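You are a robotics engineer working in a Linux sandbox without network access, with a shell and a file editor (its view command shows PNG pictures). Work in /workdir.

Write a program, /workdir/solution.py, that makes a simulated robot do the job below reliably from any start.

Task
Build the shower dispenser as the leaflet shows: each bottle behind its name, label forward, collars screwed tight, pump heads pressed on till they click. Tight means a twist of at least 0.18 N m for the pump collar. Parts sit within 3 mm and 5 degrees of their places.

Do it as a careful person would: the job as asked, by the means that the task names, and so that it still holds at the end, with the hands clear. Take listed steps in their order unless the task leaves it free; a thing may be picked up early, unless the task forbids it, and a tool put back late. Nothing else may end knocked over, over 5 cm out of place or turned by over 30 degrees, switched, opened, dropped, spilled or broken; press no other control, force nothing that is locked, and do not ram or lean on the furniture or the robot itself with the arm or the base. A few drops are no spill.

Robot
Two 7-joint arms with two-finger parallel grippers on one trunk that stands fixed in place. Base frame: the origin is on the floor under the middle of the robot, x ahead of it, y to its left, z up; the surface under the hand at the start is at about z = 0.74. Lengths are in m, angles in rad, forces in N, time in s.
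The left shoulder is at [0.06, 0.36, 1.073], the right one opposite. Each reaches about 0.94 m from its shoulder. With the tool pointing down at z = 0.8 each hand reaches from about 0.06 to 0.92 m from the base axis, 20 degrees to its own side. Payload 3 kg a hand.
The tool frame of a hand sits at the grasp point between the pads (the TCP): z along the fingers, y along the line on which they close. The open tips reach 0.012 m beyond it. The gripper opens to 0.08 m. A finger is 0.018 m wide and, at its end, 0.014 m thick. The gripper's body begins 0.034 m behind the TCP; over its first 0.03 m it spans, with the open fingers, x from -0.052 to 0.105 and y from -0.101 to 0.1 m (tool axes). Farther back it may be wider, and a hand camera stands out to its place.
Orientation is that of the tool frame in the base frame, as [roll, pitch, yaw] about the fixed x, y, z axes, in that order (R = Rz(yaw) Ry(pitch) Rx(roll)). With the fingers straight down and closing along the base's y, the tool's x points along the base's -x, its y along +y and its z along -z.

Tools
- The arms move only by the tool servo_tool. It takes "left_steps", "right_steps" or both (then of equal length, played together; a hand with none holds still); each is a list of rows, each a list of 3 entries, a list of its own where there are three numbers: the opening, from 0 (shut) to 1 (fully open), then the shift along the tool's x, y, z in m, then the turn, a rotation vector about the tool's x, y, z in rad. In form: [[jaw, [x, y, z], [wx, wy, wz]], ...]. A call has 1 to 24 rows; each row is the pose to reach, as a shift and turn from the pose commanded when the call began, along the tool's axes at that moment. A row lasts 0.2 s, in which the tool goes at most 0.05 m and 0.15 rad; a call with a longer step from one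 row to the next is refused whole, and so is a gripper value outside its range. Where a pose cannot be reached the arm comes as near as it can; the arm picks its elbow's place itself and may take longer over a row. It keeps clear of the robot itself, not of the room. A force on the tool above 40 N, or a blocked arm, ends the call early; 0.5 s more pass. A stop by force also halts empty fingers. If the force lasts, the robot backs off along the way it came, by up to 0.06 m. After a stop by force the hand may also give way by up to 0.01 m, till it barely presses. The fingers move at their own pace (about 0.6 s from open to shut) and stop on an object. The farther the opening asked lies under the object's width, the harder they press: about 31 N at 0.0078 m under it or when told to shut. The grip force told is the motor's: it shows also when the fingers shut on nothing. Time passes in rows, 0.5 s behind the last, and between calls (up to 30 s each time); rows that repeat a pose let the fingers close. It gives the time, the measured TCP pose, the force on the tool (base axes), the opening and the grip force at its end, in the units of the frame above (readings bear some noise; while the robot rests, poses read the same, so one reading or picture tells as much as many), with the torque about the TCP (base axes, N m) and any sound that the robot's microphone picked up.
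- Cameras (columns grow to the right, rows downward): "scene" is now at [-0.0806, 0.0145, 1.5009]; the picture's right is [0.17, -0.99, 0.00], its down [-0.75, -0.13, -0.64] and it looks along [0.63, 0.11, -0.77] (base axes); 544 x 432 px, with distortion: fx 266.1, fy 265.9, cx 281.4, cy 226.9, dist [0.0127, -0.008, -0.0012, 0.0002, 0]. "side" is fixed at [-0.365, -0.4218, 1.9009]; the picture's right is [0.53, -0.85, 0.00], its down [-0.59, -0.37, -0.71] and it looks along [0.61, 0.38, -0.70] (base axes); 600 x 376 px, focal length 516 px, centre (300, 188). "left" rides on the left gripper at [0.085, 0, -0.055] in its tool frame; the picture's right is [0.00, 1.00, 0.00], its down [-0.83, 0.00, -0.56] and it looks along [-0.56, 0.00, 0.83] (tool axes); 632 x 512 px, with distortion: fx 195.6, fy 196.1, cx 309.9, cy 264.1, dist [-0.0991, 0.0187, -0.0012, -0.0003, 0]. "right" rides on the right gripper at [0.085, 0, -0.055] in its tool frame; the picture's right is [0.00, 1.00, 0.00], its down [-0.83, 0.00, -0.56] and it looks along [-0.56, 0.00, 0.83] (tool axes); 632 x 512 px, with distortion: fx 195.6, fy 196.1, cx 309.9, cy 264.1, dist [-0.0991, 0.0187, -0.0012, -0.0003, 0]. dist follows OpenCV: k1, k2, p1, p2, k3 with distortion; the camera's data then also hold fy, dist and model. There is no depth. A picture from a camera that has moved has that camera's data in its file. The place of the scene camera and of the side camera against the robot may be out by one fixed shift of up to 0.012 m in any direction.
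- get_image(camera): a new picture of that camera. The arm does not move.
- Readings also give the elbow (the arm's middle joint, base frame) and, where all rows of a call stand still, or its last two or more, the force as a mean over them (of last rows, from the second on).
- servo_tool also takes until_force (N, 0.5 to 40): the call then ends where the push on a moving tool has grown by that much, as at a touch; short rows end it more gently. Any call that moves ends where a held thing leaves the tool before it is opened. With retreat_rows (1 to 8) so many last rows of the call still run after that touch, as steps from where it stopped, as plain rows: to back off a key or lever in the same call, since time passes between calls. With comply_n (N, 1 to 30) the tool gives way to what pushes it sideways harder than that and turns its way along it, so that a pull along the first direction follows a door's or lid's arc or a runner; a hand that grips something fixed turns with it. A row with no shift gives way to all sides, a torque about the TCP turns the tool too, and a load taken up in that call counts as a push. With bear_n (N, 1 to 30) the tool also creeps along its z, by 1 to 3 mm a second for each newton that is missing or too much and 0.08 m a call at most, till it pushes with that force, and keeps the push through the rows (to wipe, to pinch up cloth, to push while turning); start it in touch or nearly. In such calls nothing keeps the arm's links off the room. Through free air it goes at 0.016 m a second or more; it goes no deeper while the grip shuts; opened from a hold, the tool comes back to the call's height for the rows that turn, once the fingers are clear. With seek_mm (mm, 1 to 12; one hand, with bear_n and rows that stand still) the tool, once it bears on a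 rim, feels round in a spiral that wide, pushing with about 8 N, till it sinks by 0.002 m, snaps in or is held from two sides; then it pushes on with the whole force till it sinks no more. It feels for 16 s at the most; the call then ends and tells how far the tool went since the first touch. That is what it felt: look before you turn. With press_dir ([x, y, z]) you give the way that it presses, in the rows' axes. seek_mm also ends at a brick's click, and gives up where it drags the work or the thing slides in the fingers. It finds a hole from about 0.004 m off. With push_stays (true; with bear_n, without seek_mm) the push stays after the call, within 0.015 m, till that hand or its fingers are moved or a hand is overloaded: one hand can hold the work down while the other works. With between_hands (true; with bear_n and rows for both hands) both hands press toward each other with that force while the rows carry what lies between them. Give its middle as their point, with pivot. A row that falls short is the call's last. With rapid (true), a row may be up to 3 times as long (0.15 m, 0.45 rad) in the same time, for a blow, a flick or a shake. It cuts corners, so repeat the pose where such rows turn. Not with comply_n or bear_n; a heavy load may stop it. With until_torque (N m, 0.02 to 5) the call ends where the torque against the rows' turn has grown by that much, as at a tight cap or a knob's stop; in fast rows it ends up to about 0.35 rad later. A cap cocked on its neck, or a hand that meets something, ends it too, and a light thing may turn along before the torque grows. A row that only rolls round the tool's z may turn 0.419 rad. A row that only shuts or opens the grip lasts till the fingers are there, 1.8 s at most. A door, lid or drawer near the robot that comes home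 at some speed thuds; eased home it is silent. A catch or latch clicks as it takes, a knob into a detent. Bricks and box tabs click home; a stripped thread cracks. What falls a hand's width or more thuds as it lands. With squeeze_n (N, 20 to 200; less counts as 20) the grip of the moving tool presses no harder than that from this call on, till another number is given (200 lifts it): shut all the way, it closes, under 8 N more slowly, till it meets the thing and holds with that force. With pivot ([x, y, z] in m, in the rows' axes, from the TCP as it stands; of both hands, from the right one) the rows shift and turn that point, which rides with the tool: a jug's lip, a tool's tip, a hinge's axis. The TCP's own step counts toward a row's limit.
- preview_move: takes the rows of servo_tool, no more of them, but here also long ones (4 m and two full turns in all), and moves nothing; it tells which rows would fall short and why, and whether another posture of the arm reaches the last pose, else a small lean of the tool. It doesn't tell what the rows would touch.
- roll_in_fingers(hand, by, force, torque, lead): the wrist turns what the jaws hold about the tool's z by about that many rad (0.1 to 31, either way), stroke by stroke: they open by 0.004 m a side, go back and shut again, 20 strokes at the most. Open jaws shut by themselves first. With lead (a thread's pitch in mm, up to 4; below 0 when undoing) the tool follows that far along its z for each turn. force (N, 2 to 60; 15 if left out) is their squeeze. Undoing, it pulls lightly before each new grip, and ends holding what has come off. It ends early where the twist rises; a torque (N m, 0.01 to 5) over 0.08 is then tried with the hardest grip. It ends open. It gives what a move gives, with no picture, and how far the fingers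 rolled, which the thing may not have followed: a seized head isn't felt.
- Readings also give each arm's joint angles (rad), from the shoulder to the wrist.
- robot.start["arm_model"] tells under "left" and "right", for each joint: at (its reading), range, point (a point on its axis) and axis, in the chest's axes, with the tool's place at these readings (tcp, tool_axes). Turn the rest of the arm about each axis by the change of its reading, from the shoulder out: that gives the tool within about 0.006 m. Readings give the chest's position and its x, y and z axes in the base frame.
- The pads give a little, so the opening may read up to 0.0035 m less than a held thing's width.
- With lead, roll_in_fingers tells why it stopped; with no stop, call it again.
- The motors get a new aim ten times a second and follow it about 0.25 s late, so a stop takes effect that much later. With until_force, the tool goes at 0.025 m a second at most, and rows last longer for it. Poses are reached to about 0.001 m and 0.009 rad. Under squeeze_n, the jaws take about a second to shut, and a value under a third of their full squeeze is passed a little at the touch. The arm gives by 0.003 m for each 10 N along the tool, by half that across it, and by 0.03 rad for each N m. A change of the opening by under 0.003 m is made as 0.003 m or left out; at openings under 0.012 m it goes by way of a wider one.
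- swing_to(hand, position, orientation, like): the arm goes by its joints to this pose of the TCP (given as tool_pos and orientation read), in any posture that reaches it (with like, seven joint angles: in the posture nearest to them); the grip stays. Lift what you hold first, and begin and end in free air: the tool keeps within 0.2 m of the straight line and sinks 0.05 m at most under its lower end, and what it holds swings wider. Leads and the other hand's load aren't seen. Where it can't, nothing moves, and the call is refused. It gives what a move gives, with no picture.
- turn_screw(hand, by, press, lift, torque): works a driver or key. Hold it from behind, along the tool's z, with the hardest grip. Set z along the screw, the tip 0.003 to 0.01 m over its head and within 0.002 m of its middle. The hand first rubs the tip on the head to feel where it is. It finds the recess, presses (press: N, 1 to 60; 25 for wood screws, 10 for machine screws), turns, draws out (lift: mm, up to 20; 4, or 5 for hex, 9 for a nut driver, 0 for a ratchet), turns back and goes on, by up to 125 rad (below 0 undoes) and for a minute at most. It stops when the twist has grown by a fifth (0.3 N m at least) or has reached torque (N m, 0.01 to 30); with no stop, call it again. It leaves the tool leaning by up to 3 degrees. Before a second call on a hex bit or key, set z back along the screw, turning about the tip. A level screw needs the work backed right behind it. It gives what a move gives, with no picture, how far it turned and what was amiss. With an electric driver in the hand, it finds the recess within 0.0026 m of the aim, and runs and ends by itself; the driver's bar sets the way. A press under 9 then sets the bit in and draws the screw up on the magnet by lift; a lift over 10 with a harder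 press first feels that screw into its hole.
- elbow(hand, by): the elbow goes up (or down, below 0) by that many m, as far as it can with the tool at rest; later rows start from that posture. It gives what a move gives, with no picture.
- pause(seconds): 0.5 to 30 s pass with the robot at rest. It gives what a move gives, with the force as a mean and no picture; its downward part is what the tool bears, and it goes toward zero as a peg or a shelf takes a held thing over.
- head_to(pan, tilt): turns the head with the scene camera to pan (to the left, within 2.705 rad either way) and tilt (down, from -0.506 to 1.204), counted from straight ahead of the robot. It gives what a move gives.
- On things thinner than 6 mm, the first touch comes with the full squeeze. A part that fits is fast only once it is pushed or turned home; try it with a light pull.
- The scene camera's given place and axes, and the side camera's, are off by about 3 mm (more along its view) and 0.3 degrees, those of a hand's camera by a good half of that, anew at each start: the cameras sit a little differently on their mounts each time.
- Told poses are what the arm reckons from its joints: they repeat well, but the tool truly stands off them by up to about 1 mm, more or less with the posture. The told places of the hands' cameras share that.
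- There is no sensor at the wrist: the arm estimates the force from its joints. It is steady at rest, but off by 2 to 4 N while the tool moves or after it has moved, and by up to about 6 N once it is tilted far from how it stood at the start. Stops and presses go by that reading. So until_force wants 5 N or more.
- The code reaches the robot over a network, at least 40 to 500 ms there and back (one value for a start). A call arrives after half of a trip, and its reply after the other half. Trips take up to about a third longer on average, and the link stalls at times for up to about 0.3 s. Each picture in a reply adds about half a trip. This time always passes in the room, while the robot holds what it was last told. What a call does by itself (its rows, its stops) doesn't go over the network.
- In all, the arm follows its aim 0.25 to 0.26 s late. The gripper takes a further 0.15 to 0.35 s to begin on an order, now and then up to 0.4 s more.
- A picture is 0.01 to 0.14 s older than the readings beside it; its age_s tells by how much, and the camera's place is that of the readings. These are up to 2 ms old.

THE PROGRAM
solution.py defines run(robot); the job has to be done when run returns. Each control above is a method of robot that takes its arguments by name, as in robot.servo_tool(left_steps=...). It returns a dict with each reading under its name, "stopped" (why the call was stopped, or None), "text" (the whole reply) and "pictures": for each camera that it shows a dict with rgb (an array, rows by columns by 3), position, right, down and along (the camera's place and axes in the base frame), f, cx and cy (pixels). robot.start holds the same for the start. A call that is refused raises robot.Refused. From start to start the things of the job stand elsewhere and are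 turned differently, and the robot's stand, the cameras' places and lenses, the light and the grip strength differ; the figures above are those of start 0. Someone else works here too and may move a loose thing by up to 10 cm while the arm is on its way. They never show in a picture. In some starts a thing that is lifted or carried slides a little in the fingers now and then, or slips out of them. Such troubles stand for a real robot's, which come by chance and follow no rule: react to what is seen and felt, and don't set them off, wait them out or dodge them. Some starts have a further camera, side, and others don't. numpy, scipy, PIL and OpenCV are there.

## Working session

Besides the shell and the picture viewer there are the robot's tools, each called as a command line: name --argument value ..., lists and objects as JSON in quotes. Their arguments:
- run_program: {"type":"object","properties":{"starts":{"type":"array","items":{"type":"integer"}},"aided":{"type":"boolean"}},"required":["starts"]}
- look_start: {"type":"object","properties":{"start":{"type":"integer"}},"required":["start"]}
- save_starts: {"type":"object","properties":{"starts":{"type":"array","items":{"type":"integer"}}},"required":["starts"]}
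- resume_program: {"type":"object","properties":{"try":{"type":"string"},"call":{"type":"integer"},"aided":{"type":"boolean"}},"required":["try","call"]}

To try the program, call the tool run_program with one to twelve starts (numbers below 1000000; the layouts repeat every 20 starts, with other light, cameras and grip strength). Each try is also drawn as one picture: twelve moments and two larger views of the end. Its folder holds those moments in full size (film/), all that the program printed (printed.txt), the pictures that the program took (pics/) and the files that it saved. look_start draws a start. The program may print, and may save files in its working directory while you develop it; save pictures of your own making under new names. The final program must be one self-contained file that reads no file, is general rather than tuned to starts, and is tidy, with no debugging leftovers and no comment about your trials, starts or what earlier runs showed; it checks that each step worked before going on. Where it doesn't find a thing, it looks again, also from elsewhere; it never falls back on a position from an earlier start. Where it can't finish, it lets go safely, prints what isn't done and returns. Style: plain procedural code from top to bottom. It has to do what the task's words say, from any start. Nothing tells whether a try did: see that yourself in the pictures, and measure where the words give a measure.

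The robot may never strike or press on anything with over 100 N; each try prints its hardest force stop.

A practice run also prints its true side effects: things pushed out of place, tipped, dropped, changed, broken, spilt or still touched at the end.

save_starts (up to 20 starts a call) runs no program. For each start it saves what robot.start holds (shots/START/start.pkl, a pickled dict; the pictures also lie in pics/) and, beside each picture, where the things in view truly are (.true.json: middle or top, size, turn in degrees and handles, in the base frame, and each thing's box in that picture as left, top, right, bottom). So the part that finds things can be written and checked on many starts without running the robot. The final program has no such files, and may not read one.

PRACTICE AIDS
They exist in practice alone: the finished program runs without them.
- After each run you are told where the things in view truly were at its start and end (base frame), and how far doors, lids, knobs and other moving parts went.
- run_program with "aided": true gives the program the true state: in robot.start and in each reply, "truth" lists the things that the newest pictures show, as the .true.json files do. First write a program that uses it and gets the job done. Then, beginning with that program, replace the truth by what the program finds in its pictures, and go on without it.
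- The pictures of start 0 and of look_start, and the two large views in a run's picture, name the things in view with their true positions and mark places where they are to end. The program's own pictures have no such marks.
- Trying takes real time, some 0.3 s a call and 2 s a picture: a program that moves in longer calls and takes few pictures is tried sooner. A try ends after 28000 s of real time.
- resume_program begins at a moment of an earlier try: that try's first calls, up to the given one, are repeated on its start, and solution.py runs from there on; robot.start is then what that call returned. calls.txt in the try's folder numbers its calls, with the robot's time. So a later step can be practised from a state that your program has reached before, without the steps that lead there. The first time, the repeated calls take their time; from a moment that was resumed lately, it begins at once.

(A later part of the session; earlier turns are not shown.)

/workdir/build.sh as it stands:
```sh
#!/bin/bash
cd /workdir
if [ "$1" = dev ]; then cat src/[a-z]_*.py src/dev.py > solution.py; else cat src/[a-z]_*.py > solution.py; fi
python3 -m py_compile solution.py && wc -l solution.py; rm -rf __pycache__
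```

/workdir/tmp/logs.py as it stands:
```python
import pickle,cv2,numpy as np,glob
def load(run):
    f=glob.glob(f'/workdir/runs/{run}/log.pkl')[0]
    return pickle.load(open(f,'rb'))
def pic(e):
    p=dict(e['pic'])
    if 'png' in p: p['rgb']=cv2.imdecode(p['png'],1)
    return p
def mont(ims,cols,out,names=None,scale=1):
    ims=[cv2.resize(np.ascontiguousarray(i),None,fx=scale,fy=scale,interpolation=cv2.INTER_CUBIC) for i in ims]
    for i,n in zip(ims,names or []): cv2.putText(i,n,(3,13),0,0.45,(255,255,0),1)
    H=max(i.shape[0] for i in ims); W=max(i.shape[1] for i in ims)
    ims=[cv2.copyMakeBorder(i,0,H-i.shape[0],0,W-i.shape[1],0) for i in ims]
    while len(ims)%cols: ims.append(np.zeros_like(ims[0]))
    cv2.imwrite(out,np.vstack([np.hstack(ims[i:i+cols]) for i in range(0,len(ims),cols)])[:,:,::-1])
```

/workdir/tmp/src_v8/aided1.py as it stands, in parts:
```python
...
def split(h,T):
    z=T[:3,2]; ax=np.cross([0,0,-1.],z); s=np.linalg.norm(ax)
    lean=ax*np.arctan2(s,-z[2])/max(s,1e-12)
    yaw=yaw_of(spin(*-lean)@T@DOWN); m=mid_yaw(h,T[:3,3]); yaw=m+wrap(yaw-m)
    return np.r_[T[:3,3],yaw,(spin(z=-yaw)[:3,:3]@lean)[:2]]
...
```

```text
truly, at the end (base frame, m): locking bar middle [0.76, 0.05, 0.858], turned -90.0 degrees; square shampoo bottle middle [0.761, 0.118, 0.817], turned -90.0 degrees; dispenser pump middle [0.76, -0.018, 0.851], turned -59.0 degrees; square conditioner bottle middle [0.761, 0.05, 0.817], turned -90.0 degrees; dispenser pump middle [0.761, 0.119, 0.851], turned -83.0 degrees; square shower gel bottle middle [0.76, -0.018, 0.817], turned -92.0 degrees; dispenser pump middle [0.761, 0.05, 0.851], turned -98.0 degrees; pump collar middle [0.76, -0.018, 0.873], turned -88.0 degrees; pump head middle [0.703, -0.113,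 0.76], turned -119.0 degrees; pump collar middle [0.761, 0.05, 0.873], turned -45.0 degrees; pump head middle [0.752, 0.051, 0.904], turned -91.0 degrees; pump collar middle [0.761, 0.118, 0.873], turned -45.0 degrees; pump head middle [0.752, 0.119, 0.904], turned -91.0 degrees; letter flap of flat 8 middle [0.592, -0.546, 1.04], turned to -0.0 degrees (shut 0.0, open 80.0); letter box door of flat 8 middle [0.592, -0.546, 1.007], turned to 0.0 degrees (shut 0.0, open 88.0); letter box door of flat 6 middle [0.592, -0.546, 1.132], turned to 0.0 degrees (shut 0.0, open 88.0)
truly, parts that move: letter box lock of flat 8 turns from 0 (shut) to 90 (open) degrees: 0 at the start, 0 to 0 on the way, 0 at the end; letter flap of flat 8 turns from 0 (shut) to 80 (open) degrees: -0 at the start, -0 to -0 on the way, -0 at the end; letter box door of flat 8 turns from 0 (shut) to 88 (open) degrees: 0 at the start, 0 to 0 on the way, 0 at the end; letter box door of flat 5 turns from 0 (shut) to 88 (open) degrees: 0 at the start, 0 to 0 on the way, 0 at the end; letter box door of flat 6 turns from 0 (shut) to 88 (open) degrees: 0 at the start, 0 to 0 on the way, 0 at the end; letter flap of flat 5 turns from 0 (shut) to 80 (open) degrees: -0 at the start, -0 to -0 on the way, -0 at the end
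Stopped: there is no way to take the head. Not done: pump heads.

start 1044: the program ran to its end; ended at 1027 s after 525 calls; force stops 0; side effects: none; picture: runs/049_start1044/film.png
truly, at the start (base frame, m): locking bar middle [0.62, 0.0, 0.764], turned -90.0 degrees; square shampoo bottle middle [0.706, 0.239, 0.81], turned 178.0 degrees; dispenser pump middle [0.82, -0.18, 0.808], turned -90.0 degrees; square conditioner bottle middle [0.82, 0.18, 0.81], turned -90.0 degrees; dispenser pump middle [0.82, -0.24, 0.808], turned -90.0 degrees; square shower gel bottle middle [0.82, 0.29, 0.81], turned -90.0 degrees; dispenser pump middle [0.82, -0.3, 0.808], turned -90.0 degrees; pump collar middle [0.73, -0.175, 0.759], turned -90.0 degrees; pump head middle [0.641, -0.155, 0.761], turned -90.0 degrees; pump collar middle [0.73, -0.241, 0.759], turned -90.0 degrees; pump head middle [0.636, -0.241, 0.761], turned -90.0 degrees; pump collar middle [0.73, -0.307, 0.759], turned -90.0 degrees; pump head middle [0.636, -0.307, 0.761], turned -90.0 degrees; letter flap of flat 8 middle [0.592, -0.596, 1.04], turned to -0.0 degrees (shut 0.0, open 80.0); letter box door of flat 8 middle [0.592, -0.596, 1.007], turned to 0.0 degrees (shut 0.0, open 88.0); letter box door of flat 6 middle [0.592, -0.596, 1.132], turned to 0.0 degrees (shut 0.0, open 88.0)
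truly, at the end (base frame, m): locking bar middle [0.76, 0.0, 0.858], turned -90.0 degrees; square shampoo bottle middle [0.761, 0.068, 0.817], turned -90.0 degrees; dispenser pump middle [0.761, -0.068, 0.851], turned -58.0 degrees; square conditioner bottle middle [0.761, 0.0, 0.817], turned -90.0 degrees; dispenser pump middle [0.761, 0.068, 0.851], turned -72.0 degrees; square shower gel bottle middle [0.761, -0.068, 0.817], turned -91.0 degrees; dispenser pump middle [0.761, 0.0, 0.851], turned -74.0 degrees; pump collar middle [0.761, 0.0, 0.873], turned -92.0 degrees; pump head middle [0.752, -0.068, 0.904], turned -90.0 degrees; pump collar middle [0.761, 0.068, 0.873], turned -91.0 degrees; pump head middle [0.752, 0.0, 0.904], turned -89.0 degrees; pump collar middle [0.761, -0.068, 0.873], turned -81.0 degrees; pump head middle [0.752, 0.068, 0.904], turned -90.0 degrees; letter flap of flat 8 middle [0.592, -0.596, 1.04], turned to -0.0 degrees (shut 0.0, open 80.0); letter box door of flat 8 middle [0.592, -0.596, 1.007], turned to 0.0 degrees (shut 0.0, open 88.0); letter box door of flat 6 middle [0.592, -0.596, 1.132], turned to 0.0 degrees (shut 0.0, open 88.0)
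truly, parts that move: letter flap of flat 8 turns from 0 (shut) to 80 (open) degrees: -0 at the start, -0 to -0 on the way, -0 at the end; letter box door of flat 8 turns from 0 (shut) to 88 (open) degrees: 0 at the start, 0 to 0 on the way, 0 at the end; letter box door of flat 6 turns from 0 (shut) to 88 (open) degrees: 0 at the start, 0 to 0 on the way, 0 at the end; letter box door of flat 7 turns from 0 (shut) to 88 (open) degrees: 0 at the start, 0 to 0 on the way, 0 at the end; letter box door of flat 5 turns from 0 (shut) to 88 (open) degrees: 0 at the start, 0 to 0 on the way, 0 at the end; letter flap of flat 5 turns from 0 (shut) to 80 (open) degrees: -0 at the start, -0 to -0 on the way, -0 at the end; letter box lock of flat 8 turns from 0 (shut) to 90 (open) degrees: 0 at the start, 0 to 0 on the way, 0 at the end
The dispenser is built.
```

```bash
cd /workdir && ls runs/049_start1033 && ls runs/049_start1033/pics | tail -60 && tail -n +440 runs/049_start1033/calls.txt | cut -c1-170; cat tmp/resume.py
```

```text
calls.txt
film
film.png
pics
printed.txt
solution.py
497_left.json
497_left.png
501_left.json
501_left.png
506_left.json
506_left.png
509_left.json
509_left.png
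512_left.json
512_left.png
515_left.json
515_left.png
518_left.json
518_left.png
523_right.json
523_right.png
526_right.json
526_right.png
531_right.json
531_right.png
534_right.json
534_right.png
537_right.json
537_right.png
540_right.json
540_right.png
546_left.json
546_left.png
549_left.json
549_left.png
552_left.json
552_left.png
557_left.json
557_left.png
560_left.json
560_left.png
563_left.json
563_left.png
566_left.json
566_left.png
569_left.json
569_left.png
574_right.json
574_right.png
577_right.json
577_right.png
581_right.json
581_right.png
585_right.json
585_right.png
588_right.json
588_right.png
591_right.json
591_right.png
596_left.json
596_left.png
599_left.json
599_left.png
603_left.json
603_left.png
440 760.5 s servo_tool
441 761.8 s pause
442 761.9 s get_image
443 763.3 s servo_tool
444 767.7 s servo_tool
445 770.0 s servo_tool
446 771.3 s pause
447 771.4 s get_image
448 773.2 s servo_tool
449 774.5 s pause
450 774.6 s get_image
451 777.8 s servo_tool
452 778.9 s elbow
453 780.2 s pause
454 780.3 s get_image
455 812.0 s pause
456 815.8 s servo_tool
457 817.1 s pause
458 817.3 s get_image
459 820.6 s servo_tool
460 821.9 s pause
461 822.0 s get_image
462 833.4 s servo_tool
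463 834.7 s pause
464 834.9 s get_image
465 836.6 s servo_tool
466 837.9 s pause
467 838.1 s get_image
468 841.4 s servo_tool
469 842.7 s pause
470 842.8 s get_image
471 844.2 s servo_tool
472 847.4 s servo_tool
473 849.2 s servo_tool
474 850.5 s pause
475 850.7 s get_image
476 852.4 s servo_tool
477 853.7 s pause
478 853.9 s get_image
479 857.0 s servo_tool
480 858.2 s elbow
481 859.5 s pause
482 859.6 s get_image
483 891.3 s servo_tool
484 892.6 s pause
485 892.7 s get_image
486 894.6 s servo_tool
487 895.9 s pause
488 896.0 s get_image
489 899.2 s servo_tool
490 900.6 s pause
491 900.7 s get_image
492 902.0 s servo_tool
493 906.5 s servo_tool
494 909.5 s servo_tool
495 910.8 s pause
496 910.9 s get_image
497 913.5 s servo_tool
498 914.8 s pause
499 914.9 s get_image
500 918.8 s servo_tool
501 920.2 s pause
502 920.3 s get_image
503 951.9 s pause
504 955.9 s servo_tool
505 957.2 s pause
506 957.3 s get_image
507 960.5 s servo_tool
508 961.8 s pause
509 961.9 s get_image
510 973.0 s servo_tool
511 974.4 s pause
512 974.5 s get_image
513 976.2 s servo_tool
514 977.6 s pause
515 977.7 s get_image
516 980.9 s servo_tool
517 982.2 s pause
518 982.3 s get_image
519 983.6 s servo_tool
520 986.7 s servo_tool
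521 988.7 s servo_tool
522 990.0 s pause
523 990.1 s get_image
524 991.9 s servo_tool
525 993.2 s pause
526 993.3 s get_image
527 996.5 s servo_tool
528 997.7 s elbow
529 999.0 s pause
530 999.1 s get_image
531 1031.1 s servo_tool
532 1032.4 s pause
533 1032.5 s get_image
534 1034.3 s servo_tool
535 1035.6 s pause
536 1035.8 s get_image
537 1038.9 s servo_tool
538 1040.3 s pause
539 1040.4 s get_image
540 1041.7 s servo_tool
541 1046.2 s servo_tool
542 1048.6 s servo_tool
543 1049.9 s pause
544 1050.0 s get_image
545 1051.8 s servo_tool
546 1053.2 s pause
547 1053.3 s get_image
548 1056.4 s servo_tool
549 1057.9 s elbow
550 1059.2 s pause
551 1059.4 s get_image
552 1091.0 s pause
553 1092.3 s servo_tool
554 1096.7 s servo_tool
"""resume.py RUN CALL experiment.py : builds a solution.py that restores the world at that call and runs experiment(robot)"""
import sys,base64,glob
sys.path.insert(0,'/workdir/tmp')
from logs import *
run,n,exp=sys.argv[1],int(sys.argv[2]),sys.argv[3]
L=load(run); P=[e for e in L if 'pic' in e]
e=[e for e in P if e['n']<=n][-1]; nxt=([x for x in P if x['n']>n] or [e])[0]
def plain(x):
    if isinstance(x,np.ndarray): return ('A',x.tolist())
    if isinstance(x,dict): return {k:plain(v) for k,v in x.items()}
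    if isinstance(x,list): return [plain(v) for v in x]
    if isinstance(x,np.generic): return x.item()
    return x
S=plain({k:e.get(k) for k in('kit','caddy','mount','bias','things','held','in_hand','hand','origin')})
src=''.join(open(f).read() for f in sorted(glob.glob('/workdir/src/[a-z]_*.py')))+open('/workdir/src/dev.py').read()
src+='''
STATE=%r
def unplain(x):
    if isinstance(x,tuple): return np.array(x[1])
    if isinstance(x,dict): return {k:unplain(v) for k,v in x.items()}
    if isinstance(x,list): return [unplain(v) for v in x]
    return x
def _run(robot):
    S=unplain(STATE); DEV.calls=%d
    r=robot.pause(seconds=0.5)
    things=[SimpleNamespace(**{'seat':None,**t,'tried':[]}) for t in S['things']]
    bias=S['bias'] or {h:np.eye(4) for h in HANDS}
    vars(world).update(robot=robot,reply=r,kit=S['kit'],caddy=S['kit'] if S['caddy'] is None else S['caddy'],busy=S['hand'],mount=S['mount'],bias=bias,correction=dict(bias),things=things,in_hand=S['in_hand'],origin=S['origin'],fast=False,width=r[S['hand']+'_opening'],
        held=next((t for t,h in zip(things,S['held']) if h),None),opening={h:0 if r[h+'_grip_force']>5 else r[h+'_opening'] for h in HANDS})
    world.aim={h:tool_pose(h) for h in HANDS}
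    experiment(robot)
'''%(S,n)+open(exp).read()
open('/workdir/solution.py','w').write(src)
```

View /workdir/runs/049_start1033/film.png

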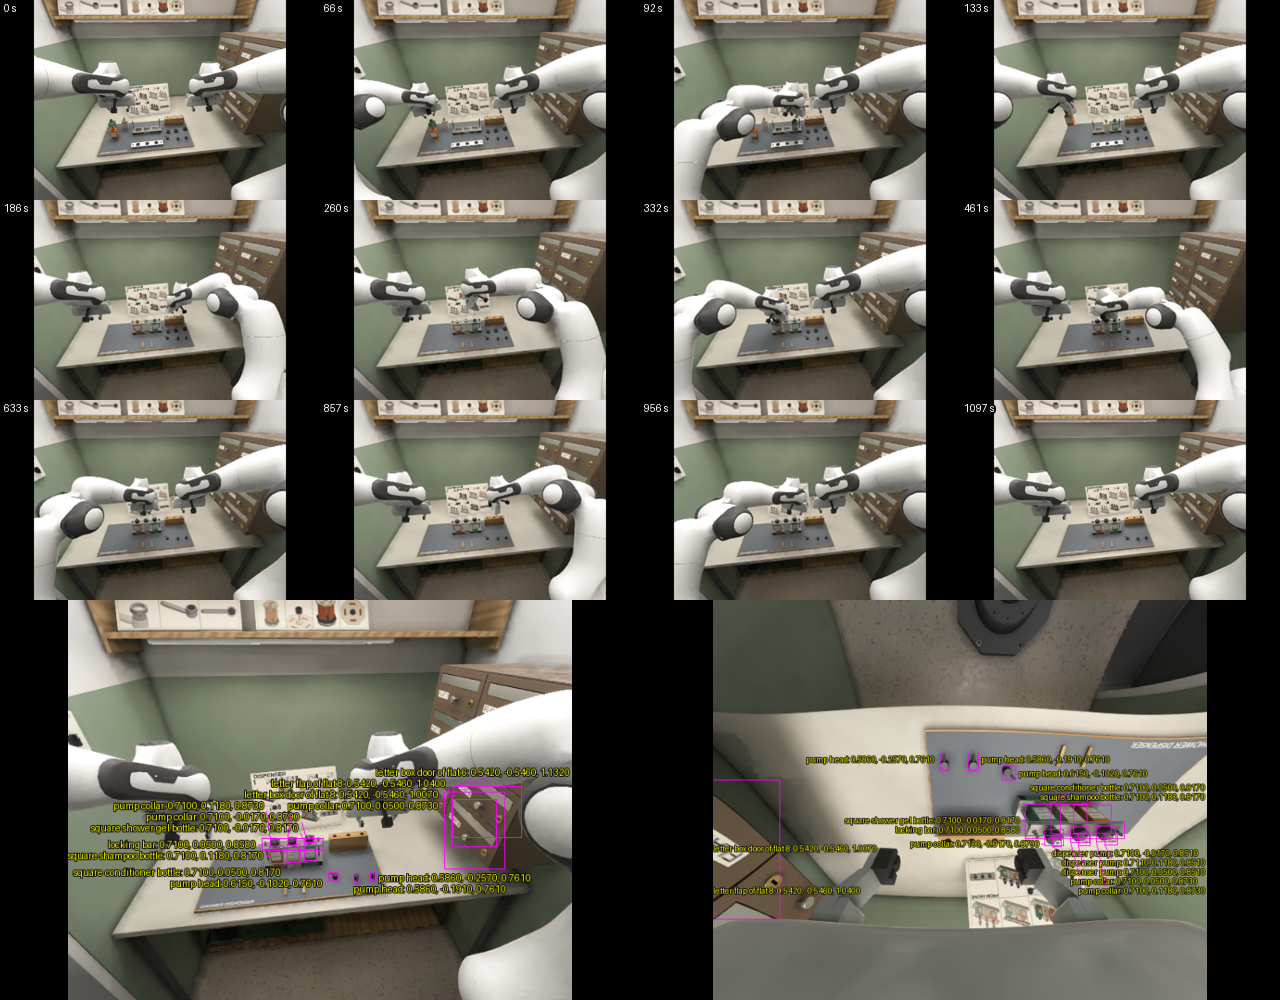

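```bash
cd /workdir && sed -n 355,425p runs/049_start1033/calls.txt | tr '\n' ';' ; echo; ls runs/049_start1033/pics/*.png | xargs -n1 basename | tr '\n' ' '; cat runs/049_start1033/pics/497_left.json; cat tmp/logs.py
```

```text
355 575.5 s servo_tool;356 576.8 s pause;357 577.0 s get_image;358 579.9 s servo_tool;359 581.2 s pause;360 581.3 s get_image;361 583.3 s servo_tool;362 584.6 s servo_tool;363 585.4 s servo_tool;364 586.2 s servo_tool;365 587.5 s pause;366 587.7 s get_image;367 589.5 s pause;368 591.6 s servo_tool;369 592.7 s servo_tool;370 593.9 s servo_tool;371 594.7 s servo_tool;372 596.8 s servo_tool;373 598.1 s pause;374 598.2 s get_image;375 600.8 s servo_tool;376 602.1 s pause;377 602.3 s get_image;378 605.1 s servo_tool;379 606.4 s pause;380 606.5 s get_image;381 608.4 s servo_tool;382 609.6 s servo_tool;383 610.4 s servo_tool;384 611.2 s servo_tool;385 612.6 s pause;386 612.7 s get_image;387 614.6 s pause;388 616.7 s servo_tool;389 617.8 s servo_tool;390 619.0 s servo_tool;391 619.9 s servo_tool;392 621.9 s servo_tool;393 623.2 s pause;394 623.3 s get_image;395 626.5 s servo_tool;396 627.8 s pause;397 627.9 s get_image;398 629.8 s pause;399 630.6 s servo_tool;400 633.2 s servo_tool;401 634.5 s pause;402 634.6 s get_image;403 665.5 s servo_tool;404 670.3 s servo_tool;405 671.6 s pause;406 671.8 s get_image;407 673.6 s pause;408 677.9 s servo_tool;409 679.2 s pause;410 679.3 s get_image;411 682.4 s servo_tool;412 683.7 s pause;413 683.9 s get_image;414 695.5 s servo_tool;415 696.8 s pause;416 697.0 s get_image;417 698.9 s servo_tool;418 700.2 s pause;419 700.3 s get_image;420 703.5 s servo_tool;421 704.8 s pause;422 705.0 s get_image;423 706.3 s servo_tool;424 709.4 s servo_tool;425 711.6 s servo_tool;
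000_left.png 000_right.png 000_scene.png 002_left.png 004_right.png 009_right.png 013_right.png 017_right.png 023_left.png 026_left.png 030_left.png 034_left.png 038_left.png 045_left.png 049_left.png 056_left.png 059_left.png 063_left.png 070_left.png 074_left.png 081_left.png 084_left.png 088_left.png 095_left.png 099_left.png 105_left.png 114_right.png 117_right.png 125_right.png 128_right.png 135_right.png 141_right.png 144_right.png 151_right.png 154_right.png 161_right.png 165_right.png 169_right.png 175_right.png 179_right.png 185_right.png 190_right.png 193_right.png 200_right.png 203_right.png 209_right.png 214_right.png 217_right.png 224_right.png 227_right.png 233_right.png 240_left.png 284_left.png 290_right.png 293_right.png 300_right.png 303_right.png 309_right.png 314_right.png 369_right.png 375_right.png 378_right.png 384_right.png 387_right.png 394_right.png 399_left.png 402_left.png 408_left.png 416_left.png 420_left.png 423_left.png 429_left.png 437_left.png 440_left.png 446_left.png 451_left.png 455_left.png 458_left.png 461_left.png 464_left.png 467_left.png 473_right.png 476_right.png 479_right.png 483_right.png 486_right.png 489_right.png 494_left.png 497_left.png 501_left.png 506_left.png 509_left.png 512_left.png 515_left.png 518_left.png 523_right.png 526_right.png 531_right.png 534_right.png 537_right.png 540_right.png 546_left.png 549_left.png 552_left.png 557_left.png 560_left.png 563_left.png 566_left.png 569_left.png 574_right.png 577_right.png 581_right.png 585_right.png 588_right.png 591_right.png 596_left.png 599_left.png 603_left.png {"position": [0.7263, 0.3529, 1.005], "right": [0.8666, 0.4989, 0.0009], "down": [0.4108, -0.7145, 0.5663], "along": [0.2832, -0.4905, -0.8242], "f": 195.6, "cx": 309.9, "cy": 264.1, "fy": 196.1, "dist": [-0.0991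, 0.0187, -0.0012, -0.0003, 0], "model": "radial", "age_s": 0.023}import pickle,cv2,numpy as np,glob
def load(run):
    f=glob.glob(f'/workdir/runs/{run}/log.pkl')[0]
    return pickle.load(open(f,'rb'))
def pic(e):
    p=dict(e['pic'])
    if 'png' in p: p['rgb']=cv2.imdecode(p['png'],1)
    return p
def mont(ims,cols,out,names=None,scale=1):
    ims=[cv2.resize(np.ascontiguousarray(i),None,fx=scale,fy=scale,interpolation=cv2.INTER_CUBIC) for i in ims]
    for i,n in zip(ims,names or []): cv2.putText(i,n,(3,13),0,0.45,(255,255,0),1)
    H=max(i.shape[0] for i in ims); W=max(i.shape[1] for i in ims)
    ims=[cv2.copyMakeBorder(i,0,H-i.shape[0],0,W-i.shape[1],0) for i in ims]
    while len(ims)%cols: ims.append(np.zeros_like(ims[0]))
    cv2.imwrite(out,np.vstack([np.hstack(ims[i:i+cols]) for i in range(0,len(ims),cols)])[:,:,::-1])
```

```bash
cd /workdir && cat > tmp/pm.py <<'EOF'
"""pm.py RUN from to : montage of the program's pictures between two calls"""
import sys,glob,cv2,os
sys.path.insert(0,'/workdir/tmp')
from logs import mont
def pictures(run):
    calls=[int(l.split()[0]) for l in open(f'/workdir/runs/{run}/calls.txt') if 'get_image' in l]
    pics=[f for f in sorted(glob.glob(f'/workdir/runs/{run}/pics/*.png'),key=lambda f:int(os.path.basename(f).split('_')[0])) if '/000_' not in f]
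    assert len(calls)==len(pics),(len(calls),len(pics))
    return list(zip(calls,pics))
if __name__=='__main__':
    run,a,b=sys.argv[1],int(sys.argv[2]),int(sys.argv[3])
    P=[(c,f) for c,f in pictures(run) if a<=c<=b]
    mont([cv2.imread(f)[::-1,::-1,::-1][100:400,170:470] for c,f in P],4,'/workdir/tmp/m.png',[f'#{c} '+os.path.basename(f) for c,f in P],1.3)
EOF
python3 tmp/pm.py 049_start1033 335 403; sed -n 330,356p runs/049_start1033/calls.txt | tr '\n' ';'
```

```text
330 540.3 s servo_tool;331 544.3 s servo_tool;332 545.5 s servo_tool;333 546.8 s pause;334 547.0 s get_image;335 549.8 s servo_tool;336 551.1 s pause;337 551.2 s get_image;338 553.1 s servo_tool;339 556.0 s servo_tool;340 557.4 s servo_tool;341 558.2 s servo_tool;342 559.6 s pause;343 559.7 s get_image;344 560.7 s servo_tool;345 562.1 s pause;346 562.2 s get_image;347 563.2 s servo_tool;348 565.3 s servo_tool;349 566.3 s servo_tool;350 567.5 s servo_tool;351 568.8 s pause;352 568.9 s get_image;353 570.8 s servo_tool;354 573.1 s servo_tool;355 575.5 s servo_tool;356 576.8 s pause;
```

View /workdir/tmp/m.png

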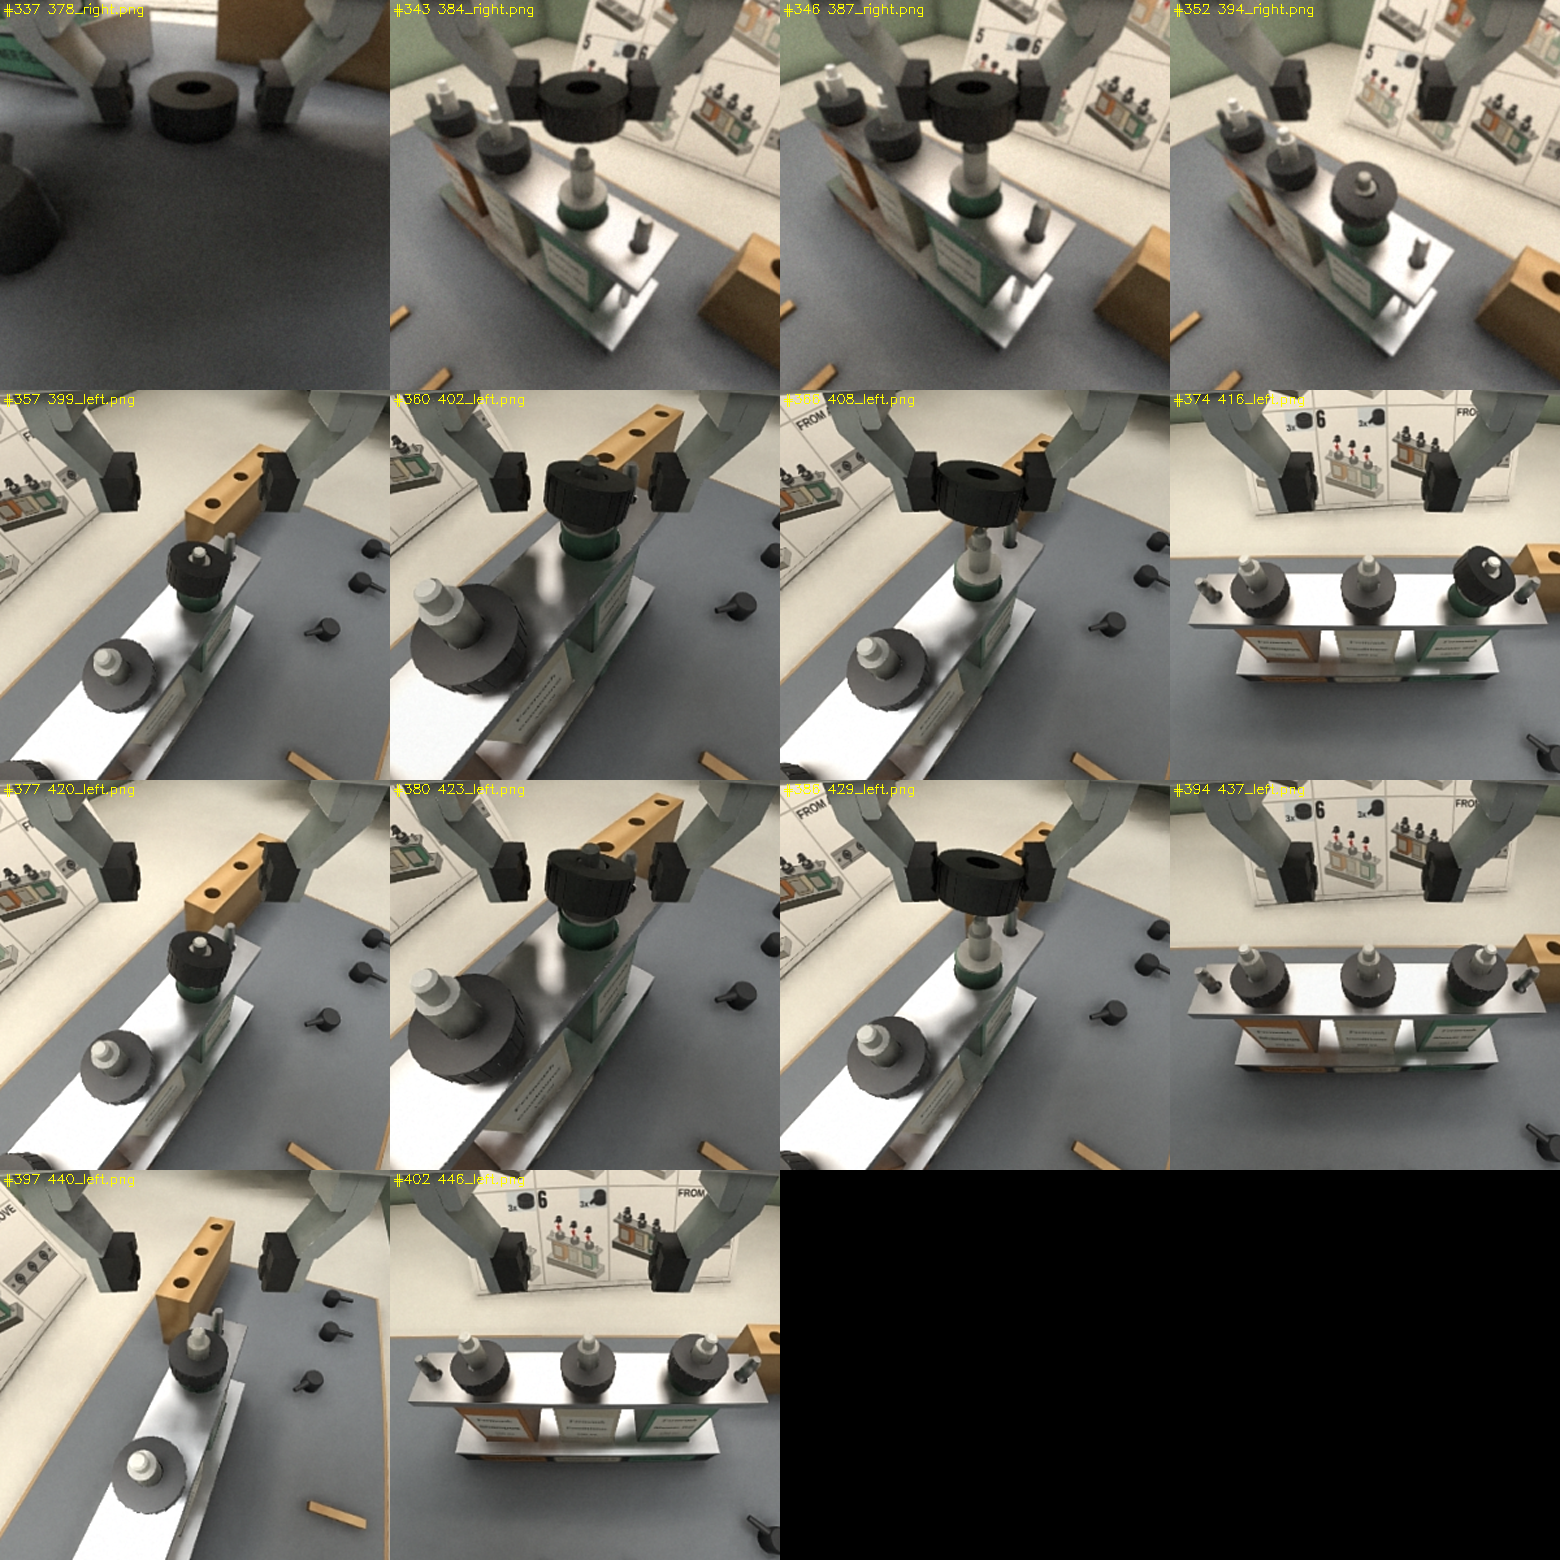

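```bash
cd /workdir && awk 'NR>=440{ if (($2-p)>8) printf "\n[gap %.0f] ", $2-p; p=$2; printf "%s:%s ", $1, substr($4,1,1)}' runs/049_start1042/calls.txt; python3 tmp/pm.py 049_start1042 470 560
```

```text
[gap 814] 440:s 441:s 442:s 443:s 444:p 445:g 446:s 447:p 448:g 
[gap 16] 449:s 450:p 451:g 452:s 453:s 454:s 455:p 456:g 457:s 458:p 459:g 460:s 461:s 462:s 463:s 464:p 465:g 466:s 467:p 468:g 469:s 470:p 471:g 472:s 473:s 474:s 475:s 476:s 477:p 478:g 479:s 480:s 481:s 482:s 483:s 484:s 485:s 486:s 487:s 488:s 489:p 490:g 491:s 492:s 493:s 494:s 495:p 496:g 497:p 498:s 499:s 500:p 501:g 502:s 503:p 504:g 505:s 506:p 507:g 508:s 509:s 510:p 511:g 512:s 513:p 514:g 515:s 516:s 517:s 518:s 519:p 520:g 521:s 522:p 523:g 524:s 525:s 526:s 527:s 528:s 529:p 530:g 531:s 532:s 533:s 534:s 535:s 536:s 537:s 538:p 539:g 540:p 541:s 542:s 543:s 544:p 545:g 546:s 547:p 548:g 
[gap 16] 549:s 550:p 551:g 552:p 553:s 554:p 555:g 556:s 557:p 558:g 
[gap 15] 559:s 560:p 561:g 562:p 563:s 564:p 565:g 566:s 567:p 568:g 
[gap 15] 569:s 570:p 571:g 572:p 573:s 574:p 575:g 576:s 577:p 578:g 
[gap 15] 579:s 580:p 581:g 582:p 583:s 584:p 585:g 586:s 587:p 588:g 
[gap 15] 589:s 590:p 591:g 592:p 593:s 594:p 595:g 596:s 597:p 598:g 
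[gap 16] 599:s 600:p 601:g 602:p 603:s 604:p 605:g 606:s 607:p 608:g 
[gap 15] 609:s 610:p 611:g 612:p 613:s 614:p 615:g 616:s 617:p 618:g 
[gap 15] 619:s 620:p 621:g 622:p 623:s 624:p 625:g 626:s 627:p 628:g 
[gap 15] 629:s 630:p 631:g 632:p 633:s 634:p 635:g 636:s 637:p 638:g 
[gap 15] 639:s 640:p 641:g 642:p 643:s 644:p 645:g 646:s 647:p 648:g 
[gap 15] 649:s 650:p 651:g 652:p 653:s 654:p 655:g 656:s 657:p 658:g 
[gap 15] 659:s 660:p 661:g 662:p 663:s 664:p 665:g 666:s 667:p 668:g 
[gap 14] 669:s 670:p 671:g 672:p 673:s 674:p 675:g 676:s 677:p 678:g 
[gap 16] 679:s 680:p 681:g 682:p 683:s 684:p 685:g 686:s 687:p 688:g 
[gap 15] 689:s 690:p 691:g 692:p 693:s 694:p 695:g 696:s 697:p 698:g 
[gap 16] 699:s 700:p 701:g 702:p 703:s 704:p 705:g 706:s 707:p 708:g 
[gap 15] 709:s 710:p 711:g 712:p 713:s 714:p 715:g 716:s 717:p 718:g 
[gap 15] 719:s 720:p 721:g 722:p 723:s 724:p 725:g 726:s 727:p 728:g 
[gap 16] 729:s 730:p 731:g 732:p 733:s 734:p 735:g 736:s 737:p 738:g 
[gap 16] 739:s 740:p 741:g 742:p 743:s 744:p 745:g 746:s 747:p 748:g 
[gap 16] 749:s 750:p 751:g 752:p 753:s 754:p 755:g 756:s 757:p 758:g 
[gap 16] 759:s 760:p 761:g 762:p 763:s 764:p 765:g 766:s 767:p 768:g 
[gap 16] 769:s 770:p 771:g 772:p 773:s 774:p 775:g 776:s 777:p 778:g 
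[gap 16] 779:s 780:p 781:g 782:p 783:s 784:s 
```

View /workdir/tmp/m.png

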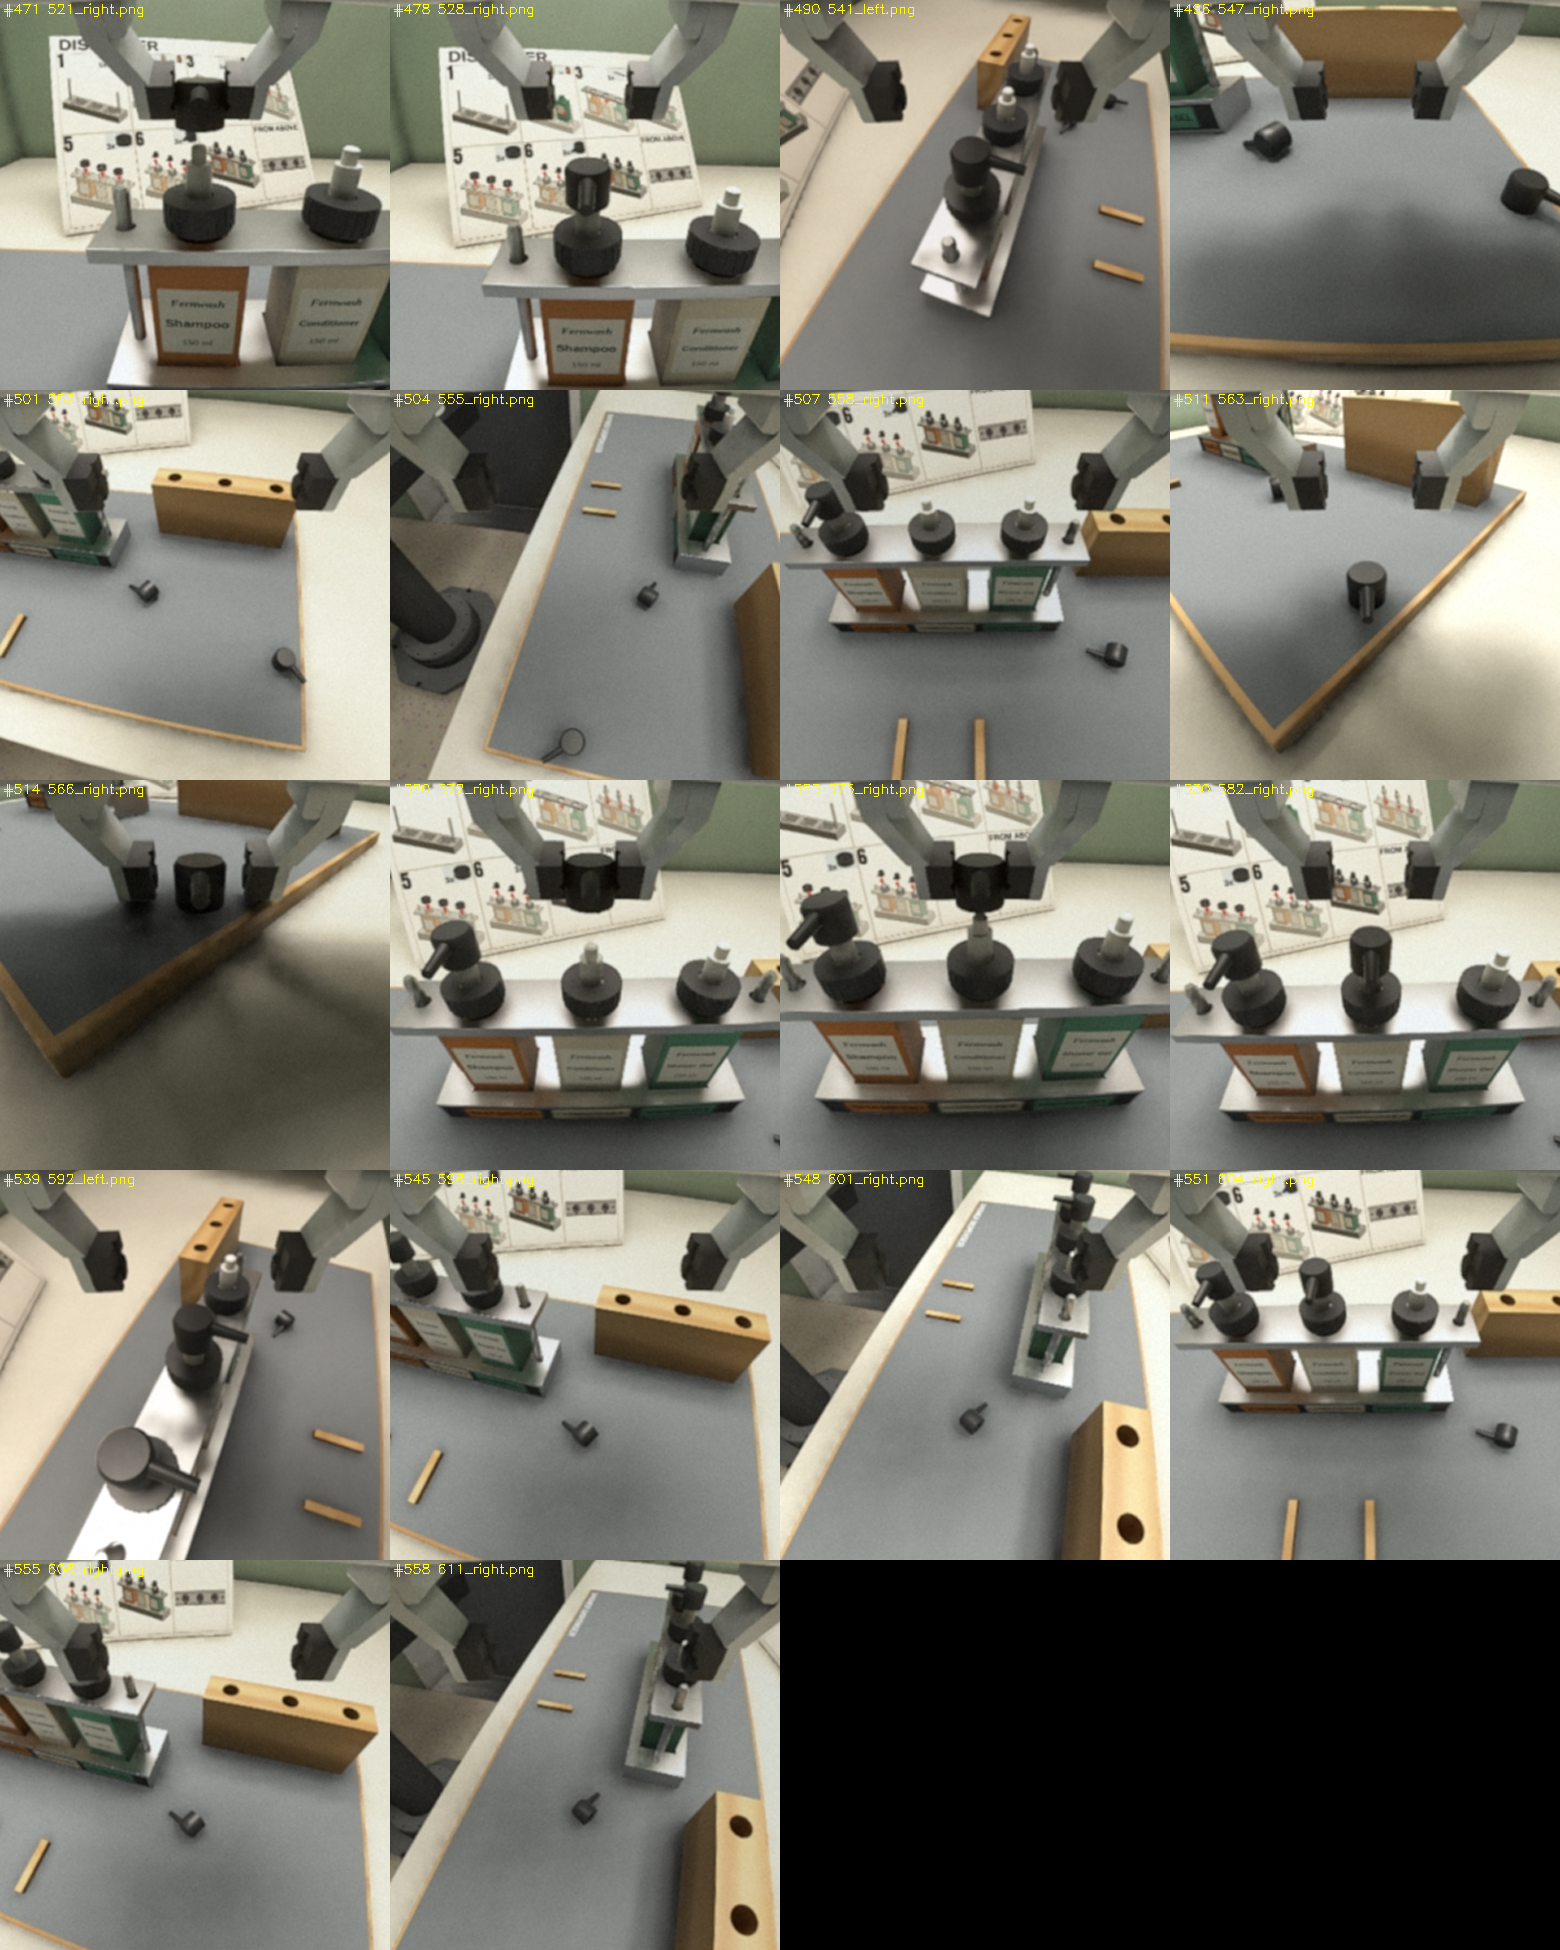

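```bash
cd /workdir && awk 'NR>=415&&NR<470{ if (($2-p)>8) printf "\n[gap %.0f] ", $2-p; printf "%s:%s(%.1f) ", $1, substr($4,1,1), $2-p; p=$2}' runs/049_start1042/calls.txt; python3 tmp/pm.py 049_start1042 420 460; cat tmp/slips.py | head -40; cat tmp/mkdrop.sh; cat tmp/inj_relay.py
```

```text
[gap 775] 415:s(774.9) 416:s(1.6) 417:s(1.4) 418:s(1.2) 419:s(1.4) 420:s(1.5) 421:s(1.6) 422:s(1.6) 423:s(1.2) 424:s(1.4) 425:s(1.3) 426:p(1.5) 427:g(0.3) 428:s(2.6) 429:s(2.4) 430:s(2.5) 431:s(1.5) 432:p(1.5) 433:g(0.3) 434:s(3.3) 435:p(1.5) 436:g(0.3) 437:s(1.7) 438:s(2.8) 439:p(1.8) 440:s(1.4) 441:s(1.1) 442:s(1.9) 443:s(1.5) 444:p(1.5) 445:g(0.3) 446:s(3.5) 447:p(1.5) 448:g(0.3) 
[gap 16] 449:s(15.7) 450:p(1.5) 451:g(0.3) 452:s(2.6) 453:s(1.7) 454:s(1.5) 455:p(1.6) 456:g(0.3) 457:s(3.3) 458:p(1.5) 459:g(0.3) 460:s(1.7) 461:s(3.0) 462:s(3.9) 463:s(1.0) 464:p(1.6) 465:g(0.3) 466:s(1.8) 467:p(1.5) 468:g(0.4) 469:s(1.4) import glob,re,collections
tot=collections.Counter(); 
for f in sorted(glob.glob('/workdir/runs/*/log.txt')):
    kind=None; pn=None; ev=[]; n=0
    for l in open(f):
        m=re.search(r'#(\d+) ',l)
        if not m: continue
        c=int(m.group(1))
        if '== install' in l: kind=l.split('install ')[1].split()[0]
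        if ' pick ' in l: tilt=(re.search(r'tilt (\d+)',l) or [0,'?'])[1]
        if 'picked' in l: pn=c; tot[kind]+=1; n+=1
        if 'TROUBLE' in l and ('left the' in l or 'not seen in the f' in l) and pn: ev.append('%s/p%d/+%d/r%s/t%s'%(kind,n,c-pn,(re.search(r'row (\d+)',l) or [0,'?'])[1],tilt)); pn=None
    if ev: print(f.split('/')[-2],n,*ev)
print(tot)
#!/bin/bash
# mkdrop.sh KINDS SHARE RANGE GIVEUP LASTSTAGE
cd /workdir && ./build.sh dev && cat tmp/inj_drop.py >> solution.py && cat >> solution.py <<E
DROP_KINDS, DROP_SHARE, DROP_RANGE, DROP_GIVE_UP = '$1'.split(), $2, $3, $4
_build = build
class _Enough(Exception): pass
class _List(list):
    def remove(self, name):
        if name == '$5': raise _Enough
def build(undone):
    try: _build(_List())
    except _Enough: undone.clear()
E
_persist_n = [0]
_plan_relay2 = plan_relay
def plan_relay(thing, goal):
    t0 = time.process_time()
    g = _plan_relay2(thing, goal)
    say('NOTE relay cpu %.0f' % (time.process_time() - t0))
    _persist_n[0] += g is NO_WAY
    if _persist_n[0] >= 2 or len(thing.tried) > 11:
        raise RuntimeError('no way')
    return g
```

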